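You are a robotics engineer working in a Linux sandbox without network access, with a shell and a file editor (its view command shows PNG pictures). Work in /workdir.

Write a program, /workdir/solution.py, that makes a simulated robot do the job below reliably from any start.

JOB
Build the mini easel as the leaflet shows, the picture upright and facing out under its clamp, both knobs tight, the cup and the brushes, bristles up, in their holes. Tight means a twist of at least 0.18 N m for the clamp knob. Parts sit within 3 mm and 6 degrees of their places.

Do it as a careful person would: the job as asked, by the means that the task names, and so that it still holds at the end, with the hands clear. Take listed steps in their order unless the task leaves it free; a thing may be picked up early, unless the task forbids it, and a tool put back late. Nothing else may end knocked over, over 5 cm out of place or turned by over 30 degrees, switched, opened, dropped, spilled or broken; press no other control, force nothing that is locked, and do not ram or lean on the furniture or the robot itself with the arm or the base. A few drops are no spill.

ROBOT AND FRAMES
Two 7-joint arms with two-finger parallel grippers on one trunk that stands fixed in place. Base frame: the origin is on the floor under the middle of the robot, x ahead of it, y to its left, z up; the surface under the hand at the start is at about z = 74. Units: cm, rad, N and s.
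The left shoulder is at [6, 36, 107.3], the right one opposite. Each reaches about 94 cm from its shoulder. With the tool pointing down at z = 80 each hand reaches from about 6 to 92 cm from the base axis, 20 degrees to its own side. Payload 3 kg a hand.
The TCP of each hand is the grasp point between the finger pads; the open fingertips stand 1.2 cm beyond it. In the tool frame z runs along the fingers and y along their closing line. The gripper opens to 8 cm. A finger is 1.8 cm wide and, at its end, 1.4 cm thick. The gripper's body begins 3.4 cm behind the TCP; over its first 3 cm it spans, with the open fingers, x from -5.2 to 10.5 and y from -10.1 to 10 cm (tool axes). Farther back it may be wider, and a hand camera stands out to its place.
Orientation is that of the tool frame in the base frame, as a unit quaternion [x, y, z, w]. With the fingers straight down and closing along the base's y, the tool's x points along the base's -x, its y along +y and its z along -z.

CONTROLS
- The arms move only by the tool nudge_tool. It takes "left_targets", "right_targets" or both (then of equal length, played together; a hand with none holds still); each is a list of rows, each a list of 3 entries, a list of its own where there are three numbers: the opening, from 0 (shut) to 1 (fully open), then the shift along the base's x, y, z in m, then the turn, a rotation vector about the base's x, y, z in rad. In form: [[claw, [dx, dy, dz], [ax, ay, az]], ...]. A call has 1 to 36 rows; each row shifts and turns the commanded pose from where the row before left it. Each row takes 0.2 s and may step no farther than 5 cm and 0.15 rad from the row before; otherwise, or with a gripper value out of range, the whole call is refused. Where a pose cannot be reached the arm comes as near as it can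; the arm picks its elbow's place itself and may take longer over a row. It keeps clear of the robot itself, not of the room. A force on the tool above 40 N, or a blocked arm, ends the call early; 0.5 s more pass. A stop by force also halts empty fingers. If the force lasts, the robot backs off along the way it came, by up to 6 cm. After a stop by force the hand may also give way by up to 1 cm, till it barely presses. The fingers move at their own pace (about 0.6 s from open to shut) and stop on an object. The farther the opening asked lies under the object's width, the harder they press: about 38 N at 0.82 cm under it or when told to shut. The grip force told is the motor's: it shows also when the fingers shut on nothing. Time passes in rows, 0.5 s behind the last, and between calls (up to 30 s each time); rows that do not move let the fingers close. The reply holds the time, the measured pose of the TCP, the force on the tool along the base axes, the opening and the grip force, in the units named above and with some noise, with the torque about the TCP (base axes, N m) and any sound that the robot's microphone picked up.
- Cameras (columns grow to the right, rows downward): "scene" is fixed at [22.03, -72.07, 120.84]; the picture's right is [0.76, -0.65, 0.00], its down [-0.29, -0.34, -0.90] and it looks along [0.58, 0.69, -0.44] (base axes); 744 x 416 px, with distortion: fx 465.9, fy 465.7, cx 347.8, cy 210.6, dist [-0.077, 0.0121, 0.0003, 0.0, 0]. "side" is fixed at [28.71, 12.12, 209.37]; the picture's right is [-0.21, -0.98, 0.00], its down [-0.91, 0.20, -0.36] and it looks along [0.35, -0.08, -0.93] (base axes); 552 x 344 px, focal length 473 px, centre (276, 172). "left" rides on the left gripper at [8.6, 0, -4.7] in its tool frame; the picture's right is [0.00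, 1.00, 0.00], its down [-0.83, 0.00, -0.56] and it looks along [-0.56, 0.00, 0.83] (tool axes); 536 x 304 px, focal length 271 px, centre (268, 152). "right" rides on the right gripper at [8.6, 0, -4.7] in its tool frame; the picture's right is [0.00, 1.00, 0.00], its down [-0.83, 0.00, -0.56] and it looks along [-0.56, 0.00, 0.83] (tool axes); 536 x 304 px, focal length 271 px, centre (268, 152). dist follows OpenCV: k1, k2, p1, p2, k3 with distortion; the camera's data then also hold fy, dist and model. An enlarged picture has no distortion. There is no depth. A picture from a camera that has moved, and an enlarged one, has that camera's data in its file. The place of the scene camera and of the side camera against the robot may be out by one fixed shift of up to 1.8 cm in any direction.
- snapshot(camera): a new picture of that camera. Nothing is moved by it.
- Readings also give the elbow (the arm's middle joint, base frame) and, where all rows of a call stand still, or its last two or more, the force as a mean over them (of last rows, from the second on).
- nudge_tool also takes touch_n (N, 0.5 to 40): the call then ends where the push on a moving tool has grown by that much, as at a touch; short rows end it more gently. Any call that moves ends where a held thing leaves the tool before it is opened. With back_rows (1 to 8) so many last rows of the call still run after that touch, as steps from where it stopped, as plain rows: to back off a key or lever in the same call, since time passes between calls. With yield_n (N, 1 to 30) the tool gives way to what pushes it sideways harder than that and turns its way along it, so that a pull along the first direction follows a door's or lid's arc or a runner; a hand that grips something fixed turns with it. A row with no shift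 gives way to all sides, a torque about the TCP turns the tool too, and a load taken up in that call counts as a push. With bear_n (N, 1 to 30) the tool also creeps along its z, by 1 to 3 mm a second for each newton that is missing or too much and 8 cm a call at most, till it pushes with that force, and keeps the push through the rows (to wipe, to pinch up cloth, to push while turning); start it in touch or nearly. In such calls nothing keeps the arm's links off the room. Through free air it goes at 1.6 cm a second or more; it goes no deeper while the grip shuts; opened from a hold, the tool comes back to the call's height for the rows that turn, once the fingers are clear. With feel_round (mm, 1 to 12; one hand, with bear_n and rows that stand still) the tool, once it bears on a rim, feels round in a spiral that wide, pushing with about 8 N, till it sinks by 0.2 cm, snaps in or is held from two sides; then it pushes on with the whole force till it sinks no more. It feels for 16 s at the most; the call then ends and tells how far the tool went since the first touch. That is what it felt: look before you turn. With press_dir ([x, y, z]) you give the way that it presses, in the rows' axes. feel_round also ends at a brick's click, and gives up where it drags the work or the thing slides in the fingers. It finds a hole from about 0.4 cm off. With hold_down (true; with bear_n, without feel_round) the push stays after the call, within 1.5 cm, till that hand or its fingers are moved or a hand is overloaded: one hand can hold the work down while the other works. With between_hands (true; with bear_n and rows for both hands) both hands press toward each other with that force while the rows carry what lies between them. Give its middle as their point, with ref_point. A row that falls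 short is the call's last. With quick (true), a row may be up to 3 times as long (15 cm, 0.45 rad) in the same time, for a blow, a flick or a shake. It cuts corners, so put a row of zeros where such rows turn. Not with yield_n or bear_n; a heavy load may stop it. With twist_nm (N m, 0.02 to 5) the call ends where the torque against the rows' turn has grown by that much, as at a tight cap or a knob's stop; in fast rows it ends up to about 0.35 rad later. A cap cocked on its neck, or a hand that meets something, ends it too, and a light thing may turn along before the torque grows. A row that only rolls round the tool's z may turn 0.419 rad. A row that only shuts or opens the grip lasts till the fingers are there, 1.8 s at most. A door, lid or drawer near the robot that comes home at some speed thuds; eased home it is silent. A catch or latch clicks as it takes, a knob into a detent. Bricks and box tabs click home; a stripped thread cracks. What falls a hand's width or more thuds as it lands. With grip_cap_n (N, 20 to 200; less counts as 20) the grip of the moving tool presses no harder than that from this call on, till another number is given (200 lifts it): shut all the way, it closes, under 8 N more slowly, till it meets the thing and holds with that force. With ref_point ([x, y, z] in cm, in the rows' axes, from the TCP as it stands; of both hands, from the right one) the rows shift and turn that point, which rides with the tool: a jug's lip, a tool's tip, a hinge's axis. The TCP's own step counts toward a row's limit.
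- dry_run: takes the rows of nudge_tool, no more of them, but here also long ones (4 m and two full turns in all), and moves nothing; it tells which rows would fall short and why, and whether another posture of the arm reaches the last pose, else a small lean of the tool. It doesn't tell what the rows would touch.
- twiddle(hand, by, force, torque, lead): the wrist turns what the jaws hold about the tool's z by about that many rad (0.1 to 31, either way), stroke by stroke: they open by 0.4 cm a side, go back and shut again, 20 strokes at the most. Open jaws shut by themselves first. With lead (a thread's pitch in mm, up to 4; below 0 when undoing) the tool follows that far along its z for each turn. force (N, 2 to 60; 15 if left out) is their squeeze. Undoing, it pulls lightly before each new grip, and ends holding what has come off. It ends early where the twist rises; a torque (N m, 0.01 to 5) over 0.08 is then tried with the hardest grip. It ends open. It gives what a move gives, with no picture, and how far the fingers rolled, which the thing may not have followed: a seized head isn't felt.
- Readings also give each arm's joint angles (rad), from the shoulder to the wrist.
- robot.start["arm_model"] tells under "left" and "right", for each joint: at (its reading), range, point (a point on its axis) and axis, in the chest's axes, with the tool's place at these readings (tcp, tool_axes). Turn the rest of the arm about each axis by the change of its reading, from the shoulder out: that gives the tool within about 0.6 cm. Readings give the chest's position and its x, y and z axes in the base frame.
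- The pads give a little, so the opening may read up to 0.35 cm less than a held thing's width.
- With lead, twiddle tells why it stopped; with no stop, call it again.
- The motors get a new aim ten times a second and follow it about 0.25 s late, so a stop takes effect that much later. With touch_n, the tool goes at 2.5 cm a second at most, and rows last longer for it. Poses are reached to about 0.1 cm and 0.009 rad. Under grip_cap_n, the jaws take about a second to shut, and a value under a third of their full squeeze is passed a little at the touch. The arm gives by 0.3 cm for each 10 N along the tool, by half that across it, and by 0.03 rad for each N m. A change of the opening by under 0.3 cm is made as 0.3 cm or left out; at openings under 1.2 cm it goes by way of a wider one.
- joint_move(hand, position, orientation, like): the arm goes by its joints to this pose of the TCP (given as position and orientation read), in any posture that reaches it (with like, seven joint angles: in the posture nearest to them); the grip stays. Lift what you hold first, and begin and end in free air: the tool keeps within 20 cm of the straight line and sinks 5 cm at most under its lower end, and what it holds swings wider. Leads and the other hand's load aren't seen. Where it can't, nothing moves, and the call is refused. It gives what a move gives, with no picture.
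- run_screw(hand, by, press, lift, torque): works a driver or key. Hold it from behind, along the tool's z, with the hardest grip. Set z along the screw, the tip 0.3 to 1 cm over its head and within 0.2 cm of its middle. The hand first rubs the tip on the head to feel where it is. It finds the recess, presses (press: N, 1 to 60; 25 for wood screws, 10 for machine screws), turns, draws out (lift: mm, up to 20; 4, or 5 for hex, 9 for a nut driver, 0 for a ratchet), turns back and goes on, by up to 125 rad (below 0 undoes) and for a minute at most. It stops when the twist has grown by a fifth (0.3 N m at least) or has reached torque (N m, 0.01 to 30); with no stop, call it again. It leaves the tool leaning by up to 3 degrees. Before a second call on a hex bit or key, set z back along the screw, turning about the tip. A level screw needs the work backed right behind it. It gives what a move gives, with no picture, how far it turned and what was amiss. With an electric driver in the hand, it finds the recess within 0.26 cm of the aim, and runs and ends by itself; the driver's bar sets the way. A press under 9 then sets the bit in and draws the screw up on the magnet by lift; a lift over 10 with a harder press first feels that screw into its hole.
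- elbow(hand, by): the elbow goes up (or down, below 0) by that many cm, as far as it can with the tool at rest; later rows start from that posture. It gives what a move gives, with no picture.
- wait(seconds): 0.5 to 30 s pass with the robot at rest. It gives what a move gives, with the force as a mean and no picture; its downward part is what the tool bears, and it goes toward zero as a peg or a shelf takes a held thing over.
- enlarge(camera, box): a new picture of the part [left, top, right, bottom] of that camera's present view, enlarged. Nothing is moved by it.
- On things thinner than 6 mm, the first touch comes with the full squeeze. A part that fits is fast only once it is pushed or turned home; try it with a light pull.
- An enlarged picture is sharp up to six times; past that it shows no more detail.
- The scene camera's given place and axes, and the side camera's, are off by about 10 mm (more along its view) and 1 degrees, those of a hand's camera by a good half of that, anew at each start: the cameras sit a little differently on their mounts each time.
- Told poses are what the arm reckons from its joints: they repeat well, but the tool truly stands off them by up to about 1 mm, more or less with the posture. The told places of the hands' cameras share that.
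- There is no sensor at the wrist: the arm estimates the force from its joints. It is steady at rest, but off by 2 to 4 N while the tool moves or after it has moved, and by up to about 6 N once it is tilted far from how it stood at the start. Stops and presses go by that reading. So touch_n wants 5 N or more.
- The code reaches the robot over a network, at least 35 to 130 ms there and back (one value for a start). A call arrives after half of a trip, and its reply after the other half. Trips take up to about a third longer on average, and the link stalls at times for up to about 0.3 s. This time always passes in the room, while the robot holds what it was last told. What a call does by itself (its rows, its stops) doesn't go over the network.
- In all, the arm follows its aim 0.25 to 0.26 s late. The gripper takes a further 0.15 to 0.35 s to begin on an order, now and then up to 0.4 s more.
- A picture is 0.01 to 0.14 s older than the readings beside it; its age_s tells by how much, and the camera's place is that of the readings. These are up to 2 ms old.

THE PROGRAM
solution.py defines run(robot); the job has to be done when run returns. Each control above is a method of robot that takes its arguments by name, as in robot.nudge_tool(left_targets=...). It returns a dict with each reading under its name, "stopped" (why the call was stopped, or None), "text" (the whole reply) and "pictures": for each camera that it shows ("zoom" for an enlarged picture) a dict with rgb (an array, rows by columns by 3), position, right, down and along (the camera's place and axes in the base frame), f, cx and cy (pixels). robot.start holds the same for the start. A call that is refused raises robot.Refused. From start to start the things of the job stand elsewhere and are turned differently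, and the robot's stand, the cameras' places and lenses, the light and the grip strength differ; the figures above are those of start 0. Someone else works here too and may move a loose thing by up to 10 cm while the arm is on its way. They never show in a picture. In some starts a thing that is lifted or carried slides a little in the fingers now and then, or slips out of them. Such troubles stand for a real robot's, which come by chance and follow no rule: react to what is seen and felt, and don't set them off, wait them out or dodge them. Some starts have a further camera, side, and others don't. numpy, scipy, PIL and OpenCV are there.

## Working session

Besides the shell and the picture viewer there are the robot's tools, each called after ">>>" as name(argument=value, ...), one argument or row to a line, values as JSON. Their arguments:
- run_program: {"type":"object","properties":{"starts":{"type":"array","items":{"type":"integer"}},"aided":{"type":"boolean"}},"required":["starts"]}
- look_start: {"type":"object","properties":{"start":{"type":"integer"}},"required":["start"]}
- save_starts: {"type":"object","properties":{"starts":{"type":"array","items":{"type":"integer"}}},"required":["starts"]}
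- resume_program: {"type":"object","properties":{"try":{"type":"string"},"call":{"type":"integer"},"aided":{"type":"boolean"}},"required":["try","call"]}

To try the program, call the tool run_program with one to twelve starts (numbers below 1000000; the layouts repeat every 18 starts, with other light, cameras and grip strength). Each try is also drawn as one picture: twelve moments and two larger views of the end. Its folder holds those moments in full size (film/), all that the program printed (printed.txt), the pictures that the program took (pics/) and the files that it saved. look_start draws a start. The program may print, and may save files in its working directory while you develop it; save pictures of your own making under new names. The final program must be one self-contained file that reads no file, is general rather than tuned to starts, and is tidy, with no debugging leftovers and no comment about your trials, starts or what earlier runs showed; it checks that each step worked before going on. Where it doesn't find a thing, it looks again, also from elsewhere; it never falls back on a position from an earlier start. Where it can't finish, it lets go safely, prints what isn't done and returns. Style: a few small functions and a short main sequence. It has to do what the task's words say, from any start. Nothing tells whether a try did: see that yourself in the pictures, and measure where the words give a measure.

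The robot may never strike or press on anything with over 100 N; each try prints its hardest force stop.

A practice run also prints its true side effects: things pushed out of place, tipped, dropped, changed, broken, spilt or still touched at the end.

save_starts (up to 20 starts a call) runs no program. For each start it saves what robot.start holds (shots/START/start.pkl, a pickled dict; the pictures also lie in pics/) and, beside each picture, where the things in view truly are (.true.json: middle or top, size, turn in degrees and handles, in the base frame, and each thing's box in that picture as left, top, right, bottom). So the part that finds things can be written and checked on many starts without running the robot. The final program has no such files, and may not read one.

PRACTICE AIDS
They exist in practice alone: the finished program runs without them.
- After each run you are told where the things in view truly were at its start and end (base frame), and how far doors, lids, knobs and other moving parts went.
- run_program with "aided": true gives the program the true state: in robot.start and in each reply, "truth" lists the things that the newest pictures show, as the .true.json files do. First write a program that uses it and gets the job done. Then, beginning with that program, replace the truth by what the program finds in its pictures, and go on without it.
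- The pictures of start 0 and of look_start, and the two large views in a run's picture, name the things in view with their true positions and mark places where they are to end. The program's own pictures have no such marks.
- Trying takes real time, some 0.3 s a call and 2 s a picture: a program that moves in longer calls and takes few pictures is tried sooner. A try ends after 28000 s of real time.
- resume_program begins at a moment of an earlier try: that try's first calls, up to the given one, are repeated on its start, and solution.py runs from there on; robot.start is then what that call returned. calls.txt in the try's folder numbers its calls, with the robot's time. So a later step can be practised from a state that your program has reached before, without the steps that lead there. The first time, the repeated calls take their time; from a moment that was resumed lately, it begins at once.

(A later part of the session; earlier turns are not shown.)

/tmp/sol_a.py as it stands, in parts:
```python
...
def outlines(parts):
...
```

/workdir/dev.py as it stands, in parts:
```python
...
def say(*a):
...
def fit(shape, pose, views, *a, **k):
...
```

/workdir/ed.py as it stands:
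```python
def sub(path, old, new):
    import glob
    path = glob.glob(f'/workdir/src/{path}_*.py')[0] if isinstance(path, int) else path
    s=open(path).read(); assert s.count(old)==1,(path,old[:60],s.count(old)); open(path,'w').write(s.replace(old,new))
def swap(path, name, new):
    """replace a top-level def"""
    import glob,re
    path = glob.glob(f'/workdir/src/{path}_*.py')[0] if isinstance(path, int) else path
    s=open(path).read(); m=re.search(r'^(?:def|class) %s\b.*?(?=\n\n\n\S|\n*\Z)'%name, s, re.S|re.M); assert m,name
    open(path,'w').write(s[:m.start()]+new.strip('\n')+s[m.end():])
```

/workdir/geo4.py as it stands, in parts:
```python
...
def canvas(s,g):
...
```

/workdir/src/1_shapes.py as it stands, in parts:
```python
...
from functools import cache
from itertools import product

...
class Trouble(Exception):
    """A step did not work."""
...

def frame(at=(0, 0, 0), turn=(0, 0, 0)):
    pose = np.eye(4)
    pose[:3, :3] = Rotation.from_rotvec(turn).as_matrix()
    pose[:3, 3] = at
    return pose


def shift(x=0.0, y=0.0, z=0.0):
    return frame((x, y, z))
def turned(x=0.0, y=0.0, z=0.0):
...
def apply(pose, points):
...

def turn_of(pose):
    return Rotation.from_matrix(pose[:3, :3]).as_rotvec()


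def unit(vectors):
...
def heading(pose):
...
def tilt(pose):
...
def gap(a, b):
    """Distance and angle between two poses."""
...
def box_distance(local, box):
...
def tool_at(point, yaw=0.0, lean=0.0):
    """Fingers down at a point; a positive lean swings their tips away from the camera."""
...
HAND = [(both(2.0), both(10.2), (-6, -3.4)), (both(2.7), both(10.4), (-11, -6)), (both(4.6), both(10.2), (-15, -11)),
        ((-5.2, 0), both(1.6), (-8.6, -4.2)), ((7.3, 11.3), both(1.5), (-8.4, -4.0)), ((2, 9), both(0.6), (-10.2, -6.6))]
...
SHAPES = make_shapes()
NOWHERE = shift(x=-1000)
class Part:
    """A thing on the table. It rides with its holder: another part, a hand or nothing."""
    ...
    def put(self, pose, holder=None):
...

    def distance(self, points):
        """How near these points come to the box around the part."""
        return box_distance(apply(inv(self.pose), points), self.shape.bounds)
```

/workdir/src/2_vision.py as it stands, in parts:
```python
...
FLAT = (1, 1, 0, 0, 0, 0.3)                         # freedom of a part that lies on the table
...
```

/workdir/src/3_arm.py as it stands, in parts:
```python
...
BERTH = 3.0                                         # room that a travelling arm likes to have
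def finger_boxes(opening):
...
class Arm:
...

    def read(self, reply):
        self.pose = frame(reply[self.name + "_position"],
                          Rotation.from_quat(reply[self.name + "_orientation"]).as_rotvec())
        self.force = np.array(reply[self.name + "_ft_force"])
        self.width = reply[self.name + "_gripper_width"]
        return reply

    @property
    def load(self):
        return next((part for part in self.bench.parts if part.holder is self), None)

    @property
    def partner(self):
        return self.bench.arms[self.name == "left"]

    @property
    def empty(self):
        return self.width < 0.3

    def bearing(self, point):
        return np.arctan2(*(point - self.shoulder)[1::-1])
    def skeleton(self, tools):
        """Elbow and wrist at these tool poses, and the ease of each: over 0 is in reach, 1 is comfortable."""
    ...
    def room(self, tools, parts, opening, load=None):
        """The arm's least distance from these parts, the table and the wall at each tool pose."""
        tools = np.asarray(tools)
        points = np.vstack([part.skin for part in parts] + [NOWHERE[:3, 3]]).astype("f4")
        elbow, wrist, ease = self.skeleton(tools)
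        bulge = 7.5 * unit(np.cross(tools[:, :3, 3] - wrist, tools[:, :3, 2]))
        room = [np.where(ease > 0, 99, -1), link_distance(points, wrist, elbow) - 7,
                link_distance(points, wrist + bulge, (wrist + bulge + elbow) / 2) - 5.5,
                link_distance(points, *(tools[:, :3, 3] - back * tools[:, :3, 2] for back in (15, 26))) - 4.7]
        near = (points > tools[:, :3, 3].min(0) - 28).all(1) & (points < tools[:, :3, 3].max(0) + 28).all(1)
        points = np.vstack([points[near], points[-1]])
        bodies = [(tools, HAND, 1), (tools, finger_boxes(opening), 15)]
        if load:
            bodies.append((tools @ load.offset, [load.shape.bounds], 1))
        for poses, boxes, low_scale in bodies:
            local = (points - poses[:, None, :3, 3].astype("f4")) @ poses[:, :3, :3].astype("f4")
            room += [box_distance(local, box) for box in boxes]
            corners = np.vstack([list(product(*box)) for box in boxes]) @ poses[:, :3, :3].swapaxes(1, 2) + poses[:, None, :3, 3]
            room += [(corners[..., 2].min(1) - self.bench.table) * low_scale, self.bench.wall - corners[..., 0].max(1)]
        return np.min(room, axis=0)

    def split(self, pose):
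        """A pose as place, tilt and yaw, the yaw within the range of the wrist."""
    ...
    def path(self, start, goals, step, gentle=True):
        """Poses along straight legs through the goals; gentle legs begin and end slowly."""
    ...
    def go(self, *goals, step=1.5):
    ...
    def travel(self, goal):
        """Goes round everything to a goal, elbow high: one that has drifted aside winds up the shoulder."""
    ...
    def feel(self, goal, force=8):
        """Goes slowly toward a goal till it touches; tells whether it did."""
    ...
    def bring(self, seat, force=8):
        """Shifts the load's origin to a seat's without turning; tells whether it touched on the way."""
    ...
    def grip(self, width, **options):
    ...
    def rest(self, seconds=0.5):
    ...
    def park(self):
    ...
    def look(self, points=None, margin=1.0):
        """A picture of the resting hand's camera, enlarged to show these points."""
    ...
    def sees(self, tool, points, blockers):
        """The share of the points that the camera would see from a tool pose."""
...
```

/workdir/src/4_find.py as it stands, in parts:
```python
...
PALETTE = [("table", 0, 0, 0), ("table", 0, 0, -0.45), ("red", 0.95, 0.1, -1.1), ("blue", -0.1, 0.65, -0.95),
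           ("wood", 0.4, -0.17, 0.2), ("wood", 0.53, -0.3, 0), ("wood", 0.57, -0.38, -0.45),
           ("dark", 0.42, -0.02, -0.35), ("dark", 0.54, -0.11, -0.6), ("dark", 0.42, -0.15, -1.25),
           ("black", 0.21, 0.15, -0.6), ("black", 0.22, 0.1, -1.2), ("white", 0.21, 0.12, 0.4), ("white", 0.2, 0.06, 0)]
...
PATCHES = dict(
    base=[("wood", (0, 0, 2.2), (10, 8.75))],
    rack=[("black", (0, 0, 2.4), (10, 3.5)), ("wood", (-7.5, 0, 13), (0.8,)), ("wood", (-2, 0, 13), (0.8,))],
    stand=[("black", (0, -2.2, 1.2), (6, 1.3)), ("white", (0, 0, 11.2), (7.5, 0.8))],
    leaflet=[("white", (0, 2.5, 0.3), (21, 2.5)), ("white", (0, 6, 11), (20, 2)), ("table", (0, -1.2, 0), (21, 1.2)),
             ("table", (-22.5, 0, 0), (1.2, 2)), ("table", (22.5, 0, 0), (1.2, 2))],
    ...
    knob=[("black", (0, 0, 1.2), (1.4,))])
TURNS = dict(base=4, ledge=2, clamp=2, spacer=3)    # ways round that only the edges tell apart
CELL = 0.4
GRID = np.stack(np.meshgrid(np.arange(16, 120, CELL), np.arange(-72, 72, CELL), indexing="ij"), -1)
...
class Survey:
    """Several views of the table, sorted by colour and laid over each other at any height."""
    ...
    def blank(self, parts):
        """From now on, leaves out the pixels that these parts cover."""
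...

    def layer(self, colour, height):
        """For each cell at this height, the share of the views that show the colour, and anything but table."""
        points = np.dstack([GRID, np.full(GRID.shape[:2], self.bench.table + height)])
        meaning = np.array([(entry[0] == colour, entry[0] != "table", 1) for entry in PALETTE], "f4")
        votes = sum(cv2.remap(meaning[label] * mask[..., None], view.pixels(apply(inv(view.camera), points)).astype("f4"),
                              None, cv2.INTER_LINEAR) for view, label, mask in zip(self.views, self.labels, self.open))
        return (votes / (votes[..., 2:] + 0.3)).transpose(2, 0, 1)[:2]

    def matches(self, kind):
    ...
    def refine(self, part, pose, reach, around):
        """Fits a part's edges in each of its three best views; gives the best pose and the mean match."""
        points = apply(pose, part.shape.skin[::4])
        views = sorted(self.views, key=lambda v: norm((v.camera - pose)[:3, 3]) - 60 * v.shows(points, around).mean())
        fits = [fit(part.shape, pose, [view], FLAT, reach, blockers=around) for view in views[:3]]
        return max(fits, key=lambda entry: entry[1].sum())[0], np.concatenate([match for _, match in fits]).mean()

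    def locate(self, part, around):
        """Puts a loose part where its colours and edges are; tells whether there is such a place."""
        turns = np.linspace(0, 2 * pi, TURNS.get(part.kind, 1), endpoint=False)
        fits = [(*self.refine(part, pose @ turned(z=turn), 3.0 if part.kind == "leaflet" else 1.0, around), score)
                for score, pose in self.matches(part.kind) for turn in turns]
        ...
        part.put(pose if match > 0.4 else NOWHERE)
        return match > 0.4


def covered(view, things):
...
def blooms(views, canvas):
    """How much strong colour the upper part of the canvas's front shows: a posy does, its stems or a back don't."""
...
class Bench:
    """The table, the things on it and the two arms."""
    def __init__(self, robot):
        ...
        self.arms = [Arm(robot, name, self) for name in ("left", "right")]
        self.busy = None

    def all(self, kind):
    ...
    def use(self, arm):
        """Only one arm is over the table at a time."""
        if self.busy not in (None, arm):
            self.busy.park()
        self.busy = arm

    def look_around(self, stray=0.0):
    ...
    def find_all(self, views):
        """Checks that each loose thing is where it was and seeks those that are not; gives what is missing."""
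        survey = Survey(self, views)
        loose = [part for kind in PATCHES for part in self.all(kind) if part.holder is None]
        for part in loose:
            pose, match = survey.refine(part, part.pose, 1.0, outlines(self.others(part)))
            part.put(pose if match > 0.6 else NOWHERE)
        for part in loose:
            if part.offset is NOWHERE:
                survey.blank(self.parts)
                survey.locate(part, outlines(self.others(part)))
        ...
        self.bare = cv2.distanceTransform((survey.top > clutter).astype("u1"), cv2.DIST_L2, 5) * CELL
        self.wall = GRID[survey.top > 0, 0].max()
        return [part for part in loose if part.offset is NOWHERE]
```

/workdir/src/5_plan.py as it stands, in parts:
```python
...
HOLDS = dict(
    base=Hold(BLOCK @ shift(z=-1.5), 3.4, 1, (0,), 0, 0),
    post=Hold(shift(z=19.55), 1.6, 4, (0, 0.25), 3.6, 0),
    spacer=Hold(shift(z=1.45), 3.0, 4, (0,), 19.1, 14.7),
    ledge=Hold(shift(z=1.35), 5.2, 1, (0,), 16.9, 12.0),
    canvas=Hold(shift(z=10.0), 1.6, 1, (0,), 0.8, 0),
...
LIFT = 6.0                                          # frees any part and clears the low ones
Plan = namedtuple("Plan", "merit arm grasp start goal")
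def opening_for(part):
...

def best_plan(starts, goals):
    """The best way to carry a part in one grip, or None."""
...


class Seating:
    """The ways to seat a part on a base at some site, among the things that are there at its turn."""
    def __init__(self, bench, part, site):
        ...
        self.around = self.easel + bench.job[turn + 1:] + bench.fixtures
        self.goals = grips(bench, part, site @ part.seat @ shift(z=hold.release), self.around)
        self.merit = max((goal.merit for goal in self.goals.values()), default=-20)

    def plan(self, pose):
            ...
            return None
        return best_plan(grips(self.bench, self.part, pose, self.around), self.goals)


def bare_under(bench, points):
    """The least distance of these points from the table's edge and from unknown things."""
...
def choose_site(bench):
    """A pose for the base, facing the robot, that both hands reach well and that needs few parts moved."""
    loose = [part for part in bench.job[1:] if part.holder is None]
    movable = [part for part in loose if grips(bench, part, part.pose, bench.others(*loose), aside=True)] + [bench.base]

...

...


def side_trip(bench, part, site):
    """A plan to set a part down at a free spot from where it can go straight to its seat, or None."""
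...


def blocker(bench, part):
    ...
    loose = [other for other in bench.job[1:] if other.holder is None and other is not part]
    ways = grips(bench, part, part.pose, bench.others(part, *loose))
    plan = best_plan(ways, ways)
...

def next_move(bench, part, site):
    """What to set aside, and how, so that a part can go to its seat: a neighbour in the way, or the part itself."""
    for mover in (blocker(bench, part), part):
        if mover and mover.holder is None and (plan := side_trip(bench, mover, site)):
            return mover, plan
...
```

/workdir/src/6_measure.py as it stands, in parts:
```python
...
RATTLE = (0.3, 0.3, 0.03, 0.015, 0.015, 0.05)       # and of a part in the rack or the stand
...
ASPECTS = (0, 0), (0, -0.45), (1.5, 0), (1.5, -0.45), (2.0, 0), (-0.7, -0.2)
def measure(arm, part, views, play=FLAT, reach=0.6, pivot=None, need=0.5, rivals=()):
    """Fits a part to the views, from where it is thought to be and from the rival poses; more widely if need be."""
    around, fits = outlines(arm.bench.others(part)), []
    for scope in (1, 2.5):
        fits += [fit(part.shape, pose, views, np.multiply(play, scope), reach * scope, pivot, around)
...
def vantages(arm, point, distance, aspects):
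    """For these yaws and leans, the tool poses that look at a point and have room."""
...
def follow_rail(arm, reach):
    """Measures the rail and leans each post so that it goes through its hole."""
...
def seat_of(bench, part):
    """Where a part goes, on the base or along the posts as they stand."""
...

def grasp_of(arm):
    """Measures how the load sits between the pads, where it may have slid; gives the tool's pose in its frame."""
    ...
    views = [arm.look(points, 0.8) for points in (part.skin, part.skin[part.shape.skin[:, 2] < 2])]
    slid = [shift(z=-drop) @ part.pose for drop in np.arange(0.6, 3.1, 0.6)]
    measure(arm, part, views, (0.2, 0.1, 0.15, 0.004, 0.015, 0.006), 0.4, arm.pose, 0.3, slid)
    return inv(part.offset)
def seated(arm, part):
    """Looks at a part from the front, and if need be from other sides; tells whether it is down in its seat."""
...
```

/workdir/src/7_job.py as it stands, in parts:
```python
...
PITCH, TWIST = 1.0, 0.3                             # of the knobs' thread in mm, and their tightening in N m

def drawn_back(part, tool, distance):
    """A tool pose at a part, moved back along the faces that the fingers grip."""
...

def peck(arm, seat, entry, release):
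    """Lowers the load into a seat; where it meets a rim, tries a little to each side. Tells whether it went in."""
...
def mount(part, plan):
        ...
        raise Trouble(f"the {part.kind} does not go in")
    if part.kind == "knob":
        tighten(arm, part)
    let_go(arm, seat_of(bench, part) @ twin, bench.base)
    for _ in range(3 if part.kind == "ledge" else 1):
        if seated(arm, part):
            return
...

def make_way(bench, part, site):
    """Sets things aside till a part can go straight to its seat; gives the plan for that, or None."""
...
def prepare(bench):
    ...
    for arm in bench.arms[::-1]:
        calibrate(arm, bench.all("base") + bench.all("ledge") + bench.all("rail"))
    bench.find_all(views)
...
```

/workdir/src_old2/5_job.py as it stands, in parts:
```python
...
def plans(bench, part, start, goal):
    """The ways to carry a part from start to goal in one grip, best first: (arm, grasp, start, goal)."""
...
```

View /workdir/view/m.png

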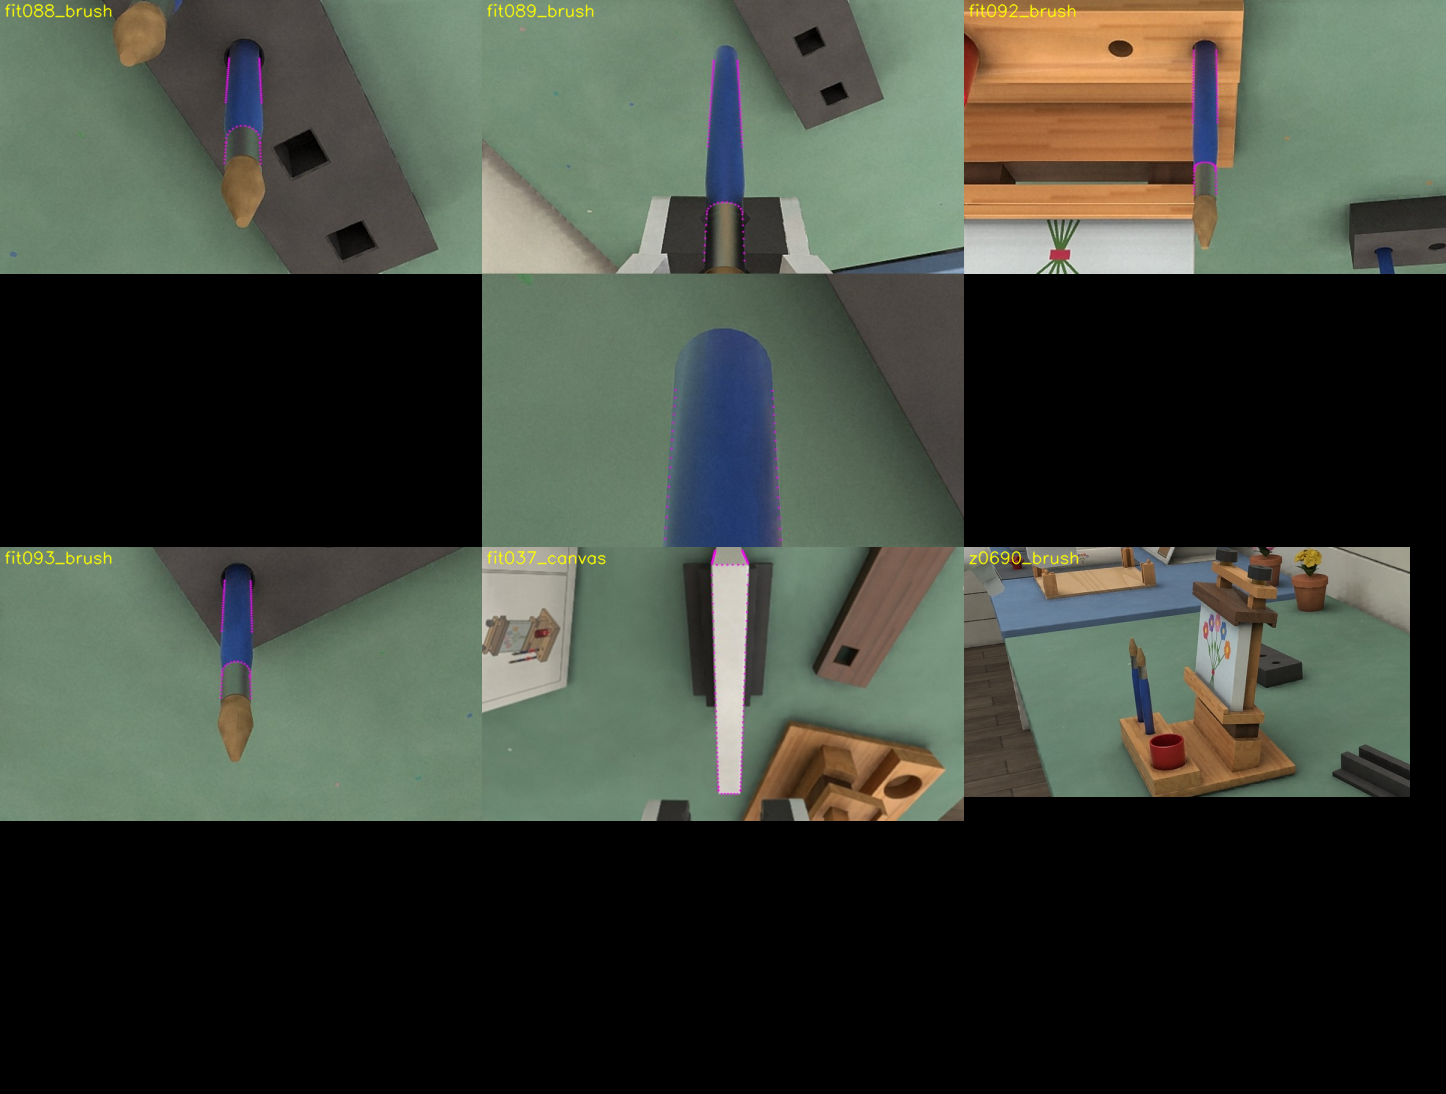

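```bash
cd /workdir && python3 - <<'E'
from ed import *
# ---- frames
swap(1,'frame','''
def frame(at=(0, 0, 0), turn=(0, 0, 0)):
    """A pose from a place and a rotation vector, or many from rows of them."""
    pose = np.tile(np.eye(4), (*np.broadcast(at, turn).shape[:-1], 1, 1))
    pose[..., :3, :3] = Rotation.from_rotvec(turn).as_matrix()
    pose[..., :3, 3] = at
    return pose
''')
sub(1,'''def turn_of(pose):''','''def apply_each(poses, points):
    return points @ poses[:, :3, :3].swapaxes(1, 2) + poses[:, None, :3, 3]


def turn_of(pose):''')
sub(1,'from itertools import product','from itertools import islice, product')
sub(1,'''    def distance(self, points):
        """How near these''','''    @property
    def fallen(self):
        return tilt(self.pose) > 0.3

    def distance(self, points):
        """How near these''')
sub(3,'''np.vstack([list(product(*box)) for box in boxes]) @ poses[:, :3, :3].swapaxes(1, 2) + poses[:, None, :3, 3]''','''apply_each(poses, np.vstack([list(product(*box)) for box in boxes]))''')
# ---- survey
sub(4,'''TURNS = dict(''','''COLOURS = dict({kind: patches[0][0] for kind, patches in PATCHES.items()}, post="wood", canvas="white", brush="blue")
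FACES = frame(turn=pi / 2 * np.array([(0, 0, 0), (2, 0, 0), (1, 0, 0), (-1, 0, 0), (0, 1, 0), (0, -1, 0)]))
TURNS = dict(''')
sub(4,'''    def layer(self, colour, height):
        """For each cell at this height, the share of the views that show the colour, and anything but table."""
        points = np.dstack([GRID, np.full(GRID.shape[:2], self.bench.table + height)])
        meaning = np.array([(entry[0] == colour, entry[0] != "table", 1) for entry in PALETTE], "f4")
        votes = sum(cv2.remap(meaning[label] * mask[..., None], view.pixels(apply(inv(view.camera), points)).astype("f4"),
                              None, cv2.INTER_LINEAR) for view, label, mask in zip(self.views, self.labels, self.open))
        return (votes / (votes[..., 2:] + 0.3)).transpose(2, 0, 1)[:2]
''','''    def vote(self, images, points):
        """Given an image for each view, their mean at the places where these points show."""
        total, count = 0, 0.3
        for view, image, mask in zip(self.views, images, self.open):
            pixels = view.pixels(apply(inv(view.camera), points)).astype("f4")
            total += cv2.remap(image * mask, pixels, None, cv2.INTER_LINEAR)
            count += cv2.remap(mask, pixels, None, cv2.INTER_LINEAR)
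        return total / count

    def showing(self, colour):
        return [np.array([entry[0] == colour for entry in PALETTE], "f4")[label] for label in self.labels]

    def layer(self, colour, height):
        """For each cell at this height, the share of the views that show the colour, and anything but table."""
        points = np.dstack([GRID, np.full(GRID.shape[:2], self.bench.table + height)])
        return self.vote(self.showing(colour), points), self.vote([1 - bare for bare in self.showing("table")], points)
''')
sub(4,'''        fits = [fit(part.shape, pose, [view], FLAT, reach, blockers=around) for view in views[:3]]''','''        fits = [fit(part.shape, pose, [view], FLAT, reach, frame(points.mean(0)), around) for view in views[:3]]''')
sub(4,'''        return match > 0.4
''','''
    def evidence(self, part):
        """Images that speak for a part where its colour is unexplained, and against it where the table is bare."""
        alike = outlines(other for other in self.bench.others(part) if COLOURS[other.kind] == COLOURS[part.kind])
        return [0.3 + 0.7 * shown * (1 - covered(view, alike)) - 2.3 * bare
                for view, shown, bare in zip(self.views, self.showing(COLOURS[part.kind]), self.showing("table"))]

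    def guesses(self, part, ruled_out):
        """Different poses of a lost part, on any face, at the place where the views speak most for it."""
        bench, dice, images, count = self.bench, self.bench.dice, self.evidence(part), 30000
        core = dice.permutation(part.shape.skin - part.shape.middle)[:40]
        core -= np.clip(core, -0.25, 0.25)

        def support(poses):
            points = apply_each(poses, core)
            return (self.vote(images, points) - 3 * np.maximum(0, bench.table - points[..., 2])).mean(1)

        skins = np.vstack([other.skin for other in bench.others(part) if other.offset is not NOWHERE])
        spots = np.stack([np.c_[dice.choice(GRID[self.top > 0], count), bench.table + dice.uniform(0.3, 3, count)],
                          dice.choice(skins, count) + dice.normal(0, 1.5, (count, 3))])
        strength = self.vote(images, spots) - 3 * (norm(spots[:, :, None] - ruled_out, axis=3).min(2) < 4)
        spots = spots.reshape(-1, 3)[np.argsort(-strength, axis=None)[:300]]
        turns = dice.normal(0, 0.3, (count, 3)) * dice.integers(2, size=(count, 1))
        poses = (frame(dice.choice(spots, count), turns) @ frame(turn=dice.uniform(-pi, pi, (count, 1)) * (0, 0, 1))
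                 @ dice.choice(FACES, count) @ frame(-dice.choice(core, count) * dice.random((count, 1))))
        poses = poses[np.argsort(-support(poses))[:300]]
        scores = support(poses)
        for step in np.geomspace(0.5, 0.1, 40):
            others = poses @ frame(*dice.normal(0, step, (2, 300, 3)) * [[[1]], [[0.1]]])
            new = support(others)
            poses[new > scores], scores = others[new > scores], np.maximum(new, scores)
        found = []
        for pose in poses[np.argsort(-scores)]:
            if all(gap(pose, other)[1] > 0.4 for other in found) and (not found or gap(pose, found[0])[0] < 5):
                found.append(pose)
        return [pose @ frame(-part.shape.middle) for pose in found[:30]]
''')
sub(4,'''        """Puts a loose part where its colours and edges are; tells whether there is such a place."""''','''        """Puts an upright part where its colours and edges are, if there is such a place."""''')
sub(4,'''        """Only one arm is over the table at a time."""
        if self.busy not in (None, arm):''','''        """Only one arm is over the table at a time, unless the other holds something out to it."""
        if self.busy not in (None, arm) and not self.busy.load:''')
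sub(4,'''        """Checks that each loose thing is where it was and seeks those that are not; gives what is missing."""
        survey = Survey(self, views)
        loose = [part for kind in PATCHES for part in self.all(kind) if part.holder is None]
        for part in loose:
            pose, match = survey.refine(part, part.pose, 1.0, outlines(self.others(part)))
            part.put(pose if match > 0.6 else NOWHERE)
        for part in loose:
            if part.offset is NOWHERE:
                survey.blank(self.parts)''','''        """Checks that each loose thing is where it was, and seeks those that are not and cannot have fallen."""
        survey = Survey(self, views)
        loose = [part for kind in COLOURS for part in self.all(kind) if part.holder is None]
        for part in loose:
            pose, match = survey.refine(part, part.pose, 1.0, outlines(self.others(part)))
            part.put(pose if match > 0.6 else NOWHERE)
        for part in loose:
            if part.offset is NOWHERE and not (self.begun and part in self.job[1:]):
                survey.blank(self.parts)''')
sub(4,'''        self.wall = GRID[survey.top > 0, 0].max()
        return [part for part in loose if part.offset is NOWHERE]''','''        self.wall = GRID[survey.top > 0, 0].max()''')
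sub(4,'''        self.busy = None
''','''        self.busy, self.begun = None, False

    @property
    def missing(self):
        return [part for kind in COLOURS for part in self.all(kind) if part.offset is NOWHERE and kind != "leaflet"]
''')
E
grep -n "canvas.put" -B1 -A1 src/4_find.py
```

```text
236-        canvas = self.all("canvas")[0]
237:        canvas.put(max(canvas.pose, canvas.pose @ turned(z=pi), key=lambda pose: blooms(views, pose)), canvas.holder)
238-        survey.blank(self.parts)
```

```bash
cd /workdir && python3 - <<'E'
from ed import *
sub(4,'''        canvas = self.all("canvas")[0]
        canvas.put(max(canvas.pose, canvas.pose @ turned(z=pi), key=lambda pose: blooms(views, pose)), canvas.holder)
''','')
s=open('src/5_plan.py').read()
a=s.index('@cache'); b=s.index('def best_plan')
s=s[:a]+'''def fits_hand(kind, grasp):
    return min(box_distance(apply(inv(grasp), SHAPES[kind].skin), box) for box in HAND) > 0.15


@cache
def grasps(kind, aside=False):
    """Tool poses in a part's frame, each with its cost. There are more for only moving it on the table."""
    hold = HOLDS[kind]
    leans = (0, 0.3, -0.3, 0.5, -0.5) if aside else hold.leans
    slides = (0, -4, 4) if aside and kind in ("base", "ledge", "clamp", "rail") else (0,)
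    found = [(hold.point @ tool_at((slide, 0, 0.3 * (lean not in hold.leans)), flip, lean), 0.5 * abs(lean) + 0.06 * abs(slide))
             for flip, lean, slide in product((0, pi)[:1 + hold.symmetry % 2], leans, slides)]
    return {number: entry for number, entry in enumerate(found) if fits_hand(kind, entry[0])}


@cache
def grasps_all_round(kind):
    """The like for a part that has fallen over: the same two faces, but from any side."""
    shape, found = SHAPES[kind], []
    half = np.ptp(shape.bounds, axis=1) / 2
    slides = np.outer((0, 0.5, -0.5), half * (half == half.max()) * (1, 0, 1))[:1 + 2 * (half.max() > 5)]
    for flip, lean, slide, short in product((0, pi)[:1 + HOLDS[kind].symmetry % 2], np.arange(40) * pi / 20, slides, (0.8, 1.3)):
        tool = tool_at(shape.middle + slide, flip, lean)
        depth = ((half + np.sign(tool[:3, 2]) * slide) / (abs(tool[:3, 2]) + 1e-9)).min()
        found.append((tool @ shift(z=-max(short, depth - 1.8)), 0.03 * norm(slide) + 0.2 * (short - 0.8)))
    return {number: entry for number, entry in enumerate(found) if fits_hand(kind, entry[0])}


def grasps_aside(part):
    return grasps_all_round(part.kind) if part.fallen else grasps(part.kind, True)


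def twins(part):
    """The turns that leave a part looking the same."""
    return frame(turn=np.outer(np.linspace(0, 2 * pi, HOLDS[part.kind].symmetry, endpoint=False), (0, 0, 1)))


def grips(bench, part, pose, around, choice):
    """For each arm and grasp that can serve a pose: how well, and at which of the poses that look alike."""
    found, poses = {}, pose @ twins(part)
    for arm, (number, (grasp, cost)) in product(bench.arms, choice.items()):
        tools = poses @ grasp
        handy = (tools[:, 2, 2] < -0.55) & (abs(tools[:, 2, 1]) < 0.45)
        if not handy.any():
            continue
        tools = tools[handy]
        stages = np.concatenate([tools, tools @ shift(z=-4), tools @ shift(z=-9), shift(z=7) @ tools])
        merit = np.minimum(arm.skeleton(stages)[2], 1).reshape(4, -1).min(0)
        if merit.max() > 0.1:
            room = arm.room(stages, around, opening_for(part)).reshape(4, -1).min(0)
            merit = np.minimum(merit, np.interp(room, (0.2, 0.7, 2.5), (0, 0.6, 1))) - 0.2 * (1 + tools[:, 2, 2])
            twist = np.array([abs(arm.split(tool)[6] - arm.bearing(pose[:3, 3])) for tool in tools])
            best = np.argmax(merit - 0.04 * twist - abs(tools[:, 2, 1]) * part.fallen)
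            if merit[best] > 0.1:
                found[arm, number] = Plan(merit[best] * (1 - cost), arm, grasp, poses[handy][best], poses[handy][best])
    return found


'''+s[b:]
open('src/5_plan.py','w').write(s)
sub(5,'''        self.goals = grips(bench, part, site @ part.seat @ shift(z=hold.release), self.around)''','''        self.choice = grasps(part.kind, part is bench.base)
        self.goals = grips(bench, part, site @ part.seat @ shift(z=hold.release), self.around, self.choice)''')
sub(5,'grips(self.bench, self.part, pose, self.around), self.goals','grips(self.bench, self.part, pose, self.around, self.choice), self.goals')
sub(5,'bench.others(*loose), aside=True)] + [bench.base]','bench.others(*loose), grasps_aside(part))] + [bench.base]')
swap(5,'side_trip','''
def free_spots(bench, part, around):
    """Upright poses for a part on the bare table, the near and roomy ones first."""
    spots, near = [], (42, 0) if part.fallen else part.pose[:2, 3]
    for x, y, yaw in product(range(30, 80, 4), range(-52, 53, 4), np.arange(0, 2 * pi / HOLDS[part.kind].symmetry, pi / 4)):
        spot = frame((x, y, bench.table), (0, 0, yaw))
        skin = apply(spot, part.shape.skin[::2])
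        if bare_under(bench, skin) > 2 and (clear := min(thing.distance(skin) for thing in around)) > 2.5:
            spots.append((0.1 * norm(spot[:2, 3] - near) - min(clear, 10) + bench.dice.random(), spot))
    return [spot for _, spot in sorted(spots, key=lambda entry: entry[0])[:300]]


def resting(part, spot, angle):
    """The pose of a part that is tipped by an angle and touches the table at a spot."""
    skin = apply(turned(y=angle), part.shape.skin)
    return spot @ frame(-np.r_[skin.mean(0)[:2] * (angle > 0), skin[:, 2].min() * (angle > 0)], (0, angle, 0))


def side_trip(bench, part, site):
    """A plan to set a part down at a free spot from where it can go straight to its seat, or None.

    A fallen part is set down as near to upright as one grip allows: askew, it drops onto the nearer face.
    """
    starts = grips(bench, part, part.pose, bench.others(part), grasps_aside(part))
    seating, choice = Seating(bench, part, site), {number: grasps_aside(part)[number] for _, number in starts}
    around = bench.others(part) + seating.easel
    spots = (spot for spot in (free_spots(bench, part, around) if starts else ())
             if (onward := seating.plan(spot)) and onward.merit > 0.9 * seating.merit)
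    goals = spots
    if part.fallen:
        spots = [spot @ turned(z=bench.dice.uniform(-pi, pi)) for spot in islice(spots, 12)]
        goals = (resting(part, spot, angle) for angle in HOLDS[part.kind].rests for spot in spots)
    for goal in goals:
        plan = best_plan(starts, grips(bench, part, goal, around, choice))
        if plan and plan.merit > (0.4 if part.fallen else 0.7) * best_plan(starts, starts).merit:
            return plan
    return None


def hand_over(bench, part):
    """Plans for one hand to pick up a fallen part and hold it out, and for the other to take it from there; or None."""
    count, dice, around, options = 4000, bench.dice, bench.others(part), []
    meetings = (frame(dice.uniform((36, -14, 22), (58, 14, 40), (count, 3)) + (0, 0, bench.table),
                      Rotation.random(count, dice).as_rotvec()) @ frame(-part.shape.middle))

    def ease(arm, tools):
        _, wrist, reach = arm.skeleton(tools)
        return np.min([reach, (arm.side * wrist[:, 1] - 4) / 10, (0.2 - tools[:, 2, 2]) / 0.6], axis=0)

    takers = [(goal, twin, np.minimum(*(ease(goal.arm, meetings @ twin @ goal.grasp @ shift(z=-back)) for back in (0, 9))))
              for goal in Seating(bench, part, bench.base.pose).goals.values() for twin in twins(part)]
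    for start in grips(bench, part, part.pose, around, grasps_aside(part)).values():
        held = inv(part.pose) @ start.start @ start.grasp
        giving, hand = ease(start.arm, meetings @ held), Part("hand", held)
        for goal, twin, taking in takers:
            if goal.arm is not start.arm and (room := hand.shape.room(inv(held) @ twin @ goal.grasp)) > 0.8:
                best = np.argmax(merits := np.minimum(giving, taking))
                options.append((min(merits[best], room / 3, 1) + start.merit + goal.merit, meetings[best], held, start, goal, twin))
    for _, meeting, held, start, goal, twin in sorted(options, key=lambda option: -option[0]):
        taker = meeting @ twin @ goal.grasp
        if min(start.arm.room([meeting @ held], around, 3)[0], goal.arm.room([taker, taker @ shift(z=-9)], around, 3).min()) > 2:
            return start._replace(goal=meeting @ held @ inv(start.grasp)), goal._replace(start=meeting @ twin)
    return None
''')
E
```

```text
(no output)
```

```bash
cd /workdir && python3 - <<'E'
from ed import *
swap(5,'resting','''
def resting(part, spot, angle):
    """The pose of a part that is tipped by an angle and touches the table at a spot."""
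    skin = apply(turned(y=angle), part.shape.skin)
    return spot @ frame(-np.r_[skin.mean(0)[:2], skin[:, 2].min()], (0, angle, 0))
''')
sub(5,'''    goals = spots
    if part.fallen:
        spots = [spot @ turned(z=bench.dice.uniform(-pi, pi)) for spot in islice(spots, 12)]
        goals = (resting(part, spot, angle) for angle in HOLDS[part.kind].rests for spot in spots)
    for goal in goals:
        plan = best_plan(starts, grips(bench, part, goal, around, choice))''','''    if part.fallen:
        level = [spot @ turned(z=bench.dice.uniform(-pi, pi)) for spot in islice(spots, 12)]
        tipped = [resting(part, spot, angle) for angle in (0, 0.4, pi / 2, pi / 2 + 0.4, pi) for spot in level]
        spots = [spot for spot in tipped if apply(spot, part.shape.middle)[2] < bench.table + 3.1]
    for spot in spots:
        plan = best_plan(starts, grips(bench, part, spot, around, choice))''')
swap(5,'hand_over','''
def sharing(part, held, grasp, arm):
    """How well an arm's hand can see and grip a part that the other hand holds: over 0 will do, 1 is comfortable."""
    skin = apply(inv(grasp) @ held, SHAPES["hand"].skin)
    room = min(box_distance(skin, box) for box in HAND + finger_boxes(opening_for(part)))
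    seen = room > 0.7 and arm.sees(grasp @ shift(z=-9), part.shape.skin[::3], [(SHAPES["hand"], held)])
    return min((room - 0.7) / 1.5, seen / 0.8)


def hand_over(bench, part):
    """Plans for one hand to pick up a fallen part and hold it out, and for the other to take it from there; or None."""
    count, dice, around, options = 4000, bench.dice, bench.others(part), []
    meetings = (frame(dice.uniform((36, -14, bench.table + 22), (58, 14, bench.table + 40), (count, 3)),
                      Rotation.random(count, dice).as_rotvec()) @ frame(-part.shape.middle))

    def ease(arm, grasp):
        tools = meetings @ grasp
        _, wrist, reach = arm.skeleton(tools)
        return np.min([reach, (arm.side * wrist[:, 1] - 6) / 10, (0.3 - tools[:, 2, 2]) / 0.8], axis=0)

    takers = [(goal, twin, np.minimum(*(ease(goal.arm, twin @ goal.grasp @ shift(z=-back)) for back in (0, 9))))
              for goal in Seating(bench, part, bench.base.pose).goals.values() for twin in twins(part)]
    for start in grips(bench, part, part.pose, around, grasps_aside(part)).values():
        held = inv(part.pose) @ start.start @ start.grasp
        giving = ease(start.arm, held)
        for goal, twin, taking in takers:
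            if goal.arm is not start.arm and (fit_in := sharing(part, held, twin @ goal.grasp, goal.arm)) > 0:
                for best in np.argsort(-(merits := np.minimum(giving, taking)))[:5]:
                    options.append((min(merits[best], 1) * fit_in * start.merit * goal.merit, meetings[best], held, start, goal, twin))
    for merit, meeting, held, start, goal, twin in sorted(options, key=lambda option: -option[0]):
        taker = meeting @ twin @ goal.grasp
        rooms = *start.arm.room([meeting @ held], around, 3), *goal.arm.room([taker, taker @ shift(z=-9)], around, 3)
        if merit > 0.03 and min(rooms) > BERTH:
            return start._replace(goal=meeting @ held @ inv(start.grasp)), goal._replace(start=meeting @ twin)
    return None
''')
sub(5,'''    ways = grips(bench, part, part.pose, bench.others(part, *loose))''','''    ways = grips(bench, part, part.pose, bench.others(part, *loose), grasps(part.kind))''')
sub(5,'''        if mover and mover.holder is None and (plan := side_trip(bench, mover, site)):''','''        if mover and mover.holder is None and (plan := side_trip(bench, mover, site)):''')

# ---- measuring
sub(6,'''SWAY = ''','''LOOSE = (0.4, 0.4, 0.4, 0.05, 0.05, 0.05)           # and of a part that has fallen or is held out
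SWAY = ''')
sub(6,'''outlines(arm.bench.others(part)), []
    for scope''','''outlines(arm.bench.others(part) + [arm.partner.hand]), []
    for scope''')
swap(6,'calibrate','''
def tour(arm, point, distance):
    return vantages(arm, point, distance, [(arm.bearing(point) / 2 - arm.side * yaw, lean) for yaw, lean in ASPECTS])


def views_around(arm, points, distance):
    arm.bench.use(arm)
    views = []
    for tool in tour(arm, points.mean(0), distance):
        with suppress(Trouble):
            arm.travel(tool)
            views.append(arm.look(points, 2.5))
    return views


def calibrate(arm, parts):
    """Finds how the camera sits on its hand by looking from several sides at the handiest of these parts."""
    part = max(parts, key=lambda part: len(tour(arm, part.middle, 32)) + 1.5 * arm.bench.dice.random())
    views = views_around(arm, part.skin, 32)
    pose, mount, around = part.pose, arm.mount, outlines(arm.bench.others(part))
    for reach in (3.5, 1.2, 0.4):
        pose, match = fit(part.shape, pose, views, (1, 1, 0.1, 0, 0, 0.1), reach, None, around, calibrate=True)
    if match.mean() < 0.6 or len(views) < 2:
        arm.mount = mount
        raise Trouble(f"the views of the {part.kind} do not agree")
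    part.put(shift(z=arm.bench.table - pose[2, 3]) @ pose)


def plainest(bench, part, pose):
    """Of the poses that look like this one, the one that is most nearly upright and level."""
    if part.kind in ("spacer", "rail") and pose[2, 2] < 0:
        pose = pose @ frame(2 * part.shape.middle, (pi, 0, 0))
    if tilt(pose) < 0.1 and abs(pose[2, 3] - bench.table) < 0.35:
        return frame((*pose[:2, 3], bench.table), (0, 0, heading(pose)))
    if HOLDS[part.kind].symmetry > 4 and 0.3 < tilt(pose) < pi - 0.3:
        return pose @ turned(z=np.arctan2(pose[2, 1], pose[2, 0]))
    return pose


def inspect(bench, part, guesses):
    """Looks from close by at the place where a lost part may be, and puts it there if its edges show."""
    middle, around = apply(guesses[0], part.shape.middle), outlines(bench.others(part))
    arm = max(bench.arms, key=lambda arm: len(tour(arm, middle, 30)) + bench.dice.random())
    views = views_around(arm, apply(guesses[0], part.shape.skin), 30)
    for count, reach in ((30, 1.0), (5, 0.5)):
        fits = [fit(part.shape, pose, views, np.multiply(LOOSE, 3), reach, pose @ frame(part.shape.middle), around)
                for pose in guesses[:count]]
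        fits.sort(key=lambda entry: -(entry[1] - 0.5).sum())
        guesses = [pose for pose, _ in fits]
    if fits[0][1].sum() > 0.55 * (len(fits[0][1]) + 20):
        part.put(plainest(bench, part, guesses[0]))


def hunt(bench, part, views):
    """Seeks a part that may have fallen anywhere, in up to three likely places."""
    survey, ruled_out = Survey(bench, views), [NOWHERE[:3, 3]]
    while part.offset is NOWHERE and len(ruled_out) < 4:
        guesses = survey.guesses(part, ruled_out)
        inspect(bench, part, guesses)
        ruled_out.append(apply(guesses[0], part.shape.middle))
''')
sub(6,'''    slid = [shift(z=-drop) @ part.pose for drop in np.arange(0.6, 3.1, 0.6)]
    measure(arm, part, views, (0.2, 0.1, 0.15, 0.004, 0.015, 0.006), 0.4, arm.pose, 0.3, slid)''','''    measure(arm, part, views, (0.2, 0.1, 0.15, 0.004, 0.015, 0.006), 0.4, arm.pose, 0.3, slid(part))''')
sub(6,'''def grasp_of(arm):''','''def slid(part):
    """The poses to which a held part may have slid between the pads."""
    closing = part.holder.pose[:3, 1]
    down = unit(closing * closing[2] - (0, 0, 1))
    return [frame(drop * down) @ part.pose for drop in np.arange(0.6, 3.1, 0.6)]


def grasp_of(arm):''')

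# ---- handling
s=open('src/7_job.py').read()
a=s.index('def drawn_back'); b=s.index('def peck')
s=s[:a]+'''def check_on(arm, part):
    """Measures a part from just before the grip; it counts as lost if it is not there."""
    play, rivals = RATTLE if part.holder else FLAT, [part.pose @ turned(z=pi)] * (TURNS.get(part.kind) == 2)
    if part.holder is arm.partner:
        play, rivals = LOOSE, slid(part)
    elif part.holder is None and (tilt(part.pose) > 0.01 or part.pose[2, 3] > arm.bench.table + 0.3):
        play, rivals = np.divide(LOOSE, 3), []
    try:
        measure(arm, part, [arm.look(part.skin)], play, pivot=part.pose @ frame(part.shape.middle * (not part.holder)), rivals=rivals)
    except Trouble:
        if part.holder is not arm.partner:
            part.put(NOWHERE)
        raise


def take(part, plan):
    """Looks at a part from close by, grips it and lifts it free, or has the other hand let go of it."""
    arm, grasp, giver = plan.arm, plan.grasp, plan.arm.partner
    arm.bench.use(arm)
    part.put(plan.start, part.holder)
    arm.grip(opening_for(part))
    arm.travel(part.pose @ grasp @ shift(z=-9))
    check_on(arm, part)
    if gap(part.pose, plan.start)[1] > 0.5:
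        raise Trouble(f"the {part.kind} lies the other way round")
    tool = part.pose @ grasp
    arm.go(tool @ shift(z=-4))
    if arm.feel(tool, 12) and gap(arm.pose, tool)[0] > 0.5:
        raise Trouble(f"the fingers met something at the {part.kind}")
    arm.grip(0)
    if abs(arm.width + 0.1 - HOLDS[part.kind].width) > 0.35:
        arm.grip(opening_for(part))
        raise Trouble(f"the fingers missed the {part.kind}")
    gripped = arm.pose @ shift(z=(inv(arm.pose) @ tool)[2, 3]) @ inv(grasp)
    if giver.load:
        let_go(giver, gripped, arm)
        giver.park()
    else:
        part.home = part.pose, part.holder
        part.put(gripped, arm)
        arm.go(shift(z=LIFT) @ arm.aim, step=1.0)


def let_go(arm, pose, holder=None):
    """Leaves the load at a pose and draws the hand back."""
    part = arm.load
    part.put(pose, holder)
    arm.grip(opening_for(part))
    arm.go(arm.aim @ shift(z=-7))


def move(part, plan):
    """Carries a part to another place on the table. Where it may tip there, it is sought afresh."""
    arm, spot, fallen = plan.arm, plan.goal, part.fallen
    take(part, plan)
    with suppress(Trouble if fallen else ()):
        grasp_of(arm)
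    arm.travel(shift(z=LIFT) @ spot @ inv(part.offset))
    arm.bring(shift(z=-0.4) @ spot)
    if arm.empty or (part.pose - spot)[2, 3] > 0.45:
        raise Trouble(f"the {part.kind} did not come down on the table")
    let_go(arm, NOWHERE if fallen else spot)
    if fallen:
        survey(arm.bench)


def threaded(arm):
    """Turns the knob onto its stud; tells whether the thread took, in which case a pull is felt or lifts the rail."""
    rail, rolls = arm.bench.all("rail")[0], np.linspace(0.3, 1.5, 5)
    arm.play([arm.aim @ turned(z=roll) for roll in rolls], bear_n=5)
    arm.rest()
    follow_rail(arm, 0.3)
    down, knob, rail_down = arm.aim, arm.load.pose, rail.pose
    held_back = arm.feel(down @ shift(z=-0.8))
    arm.rest()
    with suppress(Trouble):
        measure(arm, rail, [arm.look(rail.skin)], (0.1, 0.1, 0.2, 0.01, 0.03, 0.01), 0.4, knob, rivals=[rail_down @ shift(z=0.7)])
    rise = (rail.pose @ inv(rail_down) @ knob - knob)[2, 3]
    rail.put(rail_down, rail.holder)
    if held_back or rise > 0.25:
        arm.feel(down @ shift(z=0.3))
        return True
    arm.play([arm.aim @ turned(z=-roll) for roll in rolls])
    return False


'''+s[b:]
open('src/7_job.py','w').write(s)
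swap(7,'tighten','''
def tighten(arm):
    """Runs the knob in the fingers down its stud till it is tight; tells whether the twist rose as asked."""
    rolled = 0
    for _ in range(6):
        reply = arm.read(arm.robot.twiddle(hand=arm.name, by=31, torque=TWIST, lead=PITCH))
        arm.aim, rolled, tight = arm.pose, rolled + reply["fingers rolled"], "torque" in (reply["stopped"] or "")
        if reply["stopped"] and (rolled > 25 or not tight):
            break
    return tight
''')
sub(7,'''    if part.kind == "knob":
        tighten(arm, part)
    let_go(arm, seat_of(bench, part) @ twin, bench.base)
    for _ in range(3 if part.kind == "ledge" else 1):
        if seated(arm, part):''','''    fast = part.kind != "knob" or tighten(arm)
    let_go(arm, seat_of(bench, part) @ twin, bench.base)
    for _ in range(3 if part.kind == "ledge" else 1):
        if fast and seated(arm, part):''')
s=open('src/7_job.py').read()
a=s.index('def make_way')
s=s[:a]+'''def make_way(bench, part, site, due=True):
    """Does what is needed before one hand can take a part straight to its seat; gives the plan for that, or None."""
    for _ in range(6):
        if plan := Seating(bench, part, site).plan(part.pose):
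            return plan
        if due and part.fallen and part.kind not in ("spacer", "knob", "cup") and (plans := hand_over(bench, part)):
            take(part, giving := plans[0])
            giving.arm.travel(giving.goal @ inv(part.offset))
            return plans[1]
        if not (detour := next_move(bench, part, site)):
            break
        move(*detour)
    return None


def put_back(arm):
    """Returns the load to where it was taken from or, failing that, lowers it where it is."""
    part = arm.load
    pose, holder = part.home
    with suppress(Trouble):
        arm.travel(shift(z=LIFT + 2) @ pose @ inv(part.offset))
        if holder and peck(arm, pose, 2.6, 0):
            return let_go(arm, pose, holder)
    arm.feel(shift(z=arm.bench.table - 0.4 - part.skin[:, 2].min()) @ arm.aim)
    return let_go(arm, NOWHERE if holder or part.fallen else part.pose)


def clear_hands(bench):
    """After a mishap: draws the hands back and empties them."""
    for arm in [bench.busy] + [bench.busy.partner] * bool(bench.busy.partner.load):
        bench.use(arm)
        arm.rest()
        arm.aim = arm.pose
        if arm.load and arm.empty:
            arm.load.put(NOWHERE)
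        arm.play(arm.path(arm.aim, [shift(z=4) @ arm.aim if arm.load else arm.aim @ shift(z=-4)], 1.0))
        if arm.load:
            put_back(arm)


# ---------------------------------------------------------------- the job

def survey(bench):
    """Looks over the table, if need be again from elsewhere, till the place of every part is known."""
    views = []
    for stray in (0, 1, 1):
        views += bench.look_around(stray)
        bench.find_all(views)
        for part in bench.missing:
            if bench.begun and part in bench.job[1:]:
                hunt(bench, part, views)
        if not bench.missing:
            return views
    raise Trouble(f"the {bench.missing[0].kind} cannot be found")


def prepare(bench):
    """Finds the parts, and how the cameras sit on the hands."""
    for arm in bench.arms:
        arm.go(shift(z=bench.table + 38 - arm.pose[2, 3]) @ arm.pose)
    bench.arms[1].park()
    views = survey(bench)
    for arm in bench.arms[::-1]:
        calibrate(arm, bench.all("base") + bench.all("ledge") + bench.all("rail"))
    bench.find_all(views)
    if bench.missing:
        raise Trouble(f"the {bench.missing[0].kind} cannot be found")
    canvas, = bench.all("canvas")
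    canvas.put(max(canvas.pose, canvas.pose @ turned(z=pi), key=lambda pose: blooms(views, pose)), canvas.holder)
    for kind in ("spacer", "knob"):
        left, right = bench.all(kind)
        left.offset, right.offset = sorted((left.offset, right.offset), key=lambda pose: -pose[1, 3])
    bench.begun = True


def place_base(bench):
    """Stands the base where both hands can work on it, after moving what it would put out of reach."""
    site = choose_site(bench)
    for part in bench.job[1:]:
        if part.holder is None:
            make_way(bench, part, site, due=False)
    if not (plan := make_way(bench, bench.base, site)):
        raise Trouble("no hand can bring the base into reach")
    move(bench.base, plan)


def recalibrate(bench):
    for arm in (bench.busy, bench.busy.partner):
        calibrate(arm, [bench.base])


def install(bench, part):
    """Brings a part to its seat, unless it has dropped into that by itself."""
    seats = bench.base.pose @ part.seat @ twins(part)
    if any(np.less(gap(seat, part.pose), (0.6, 0.15)).all() for seat in seats):
        return part.put(part.pose, bench.base)
    if not (plan := make_way(bench, part, bench.base.pose)):
        raise Trouble(f"no hand can bring the {part.kind} to its place")
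    return mount(part, plan)


def persist(step, bench, *things):
    """Does a step; after a mishap, clears the hands, looks at everything afresh and tries again."""
    for attempt in range(6):
        try:
            if attempt:
                clear_hands(bench)
            if attempt and bench.begun:
                survey(bench)
            return step(bench, *things)
        except (Trouble, bench.busy_robot.Refused) as trouble:
            reason = trouble
            say("TROUBLE", trouble)
    raise Trouble(reason)


def run(robot):
    bench = Bench(robot)
    try:
        for step in (prepare, place_base, recalibrate):
            persist(step, bench)
        for part in bench.job[1:]:
            persist(install, bench, part)
    except Trouble as trouble:
        print(f"Stopped: {trouble}. Not in place:", ", ".join(p.kind for p in bench.job[1:] if p.holder is not bench.base))
        with suppress(Trouble):
            clear_hands(bench)
    with suppress(Trouble):
        bench.busy.park()
'''
s=s.replace('(Trouble, bench.busy_robot.Refused)','Trouble')
open('src/7_job.py','w').write(s)
E
grep -n "robot\." src/*.py | cut -c1-170
```

```text
src/3_arm.py:26:        start, picture = robot.start, robot.start["pictures"][name]
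src/3_arm.py:147:            stopped = self.read(self.robot.nudge_tool(**self.rows(batch), **options))["stopped"]
src/3_arm.py:162:            self.robot.elbow(hand=self.name, by=20)
src/3_arm.py:181:        self.read(self.robot.wait(seconds=seconds))
src/3_arm.py:189:            return View(self, self.robot.snapshot(camera=self.name)["pictures"][self.name])
src/3_arm.py:197:        return View(self, self.robot.enlarge(camera=self.name, box=box)["pictures"]["zoom"])
src/7_job.py:128:        reply = arm.read(arm.robot.twiddle(hand=arm.name, by=31, torque=TWIST, lead=PITCH))
```

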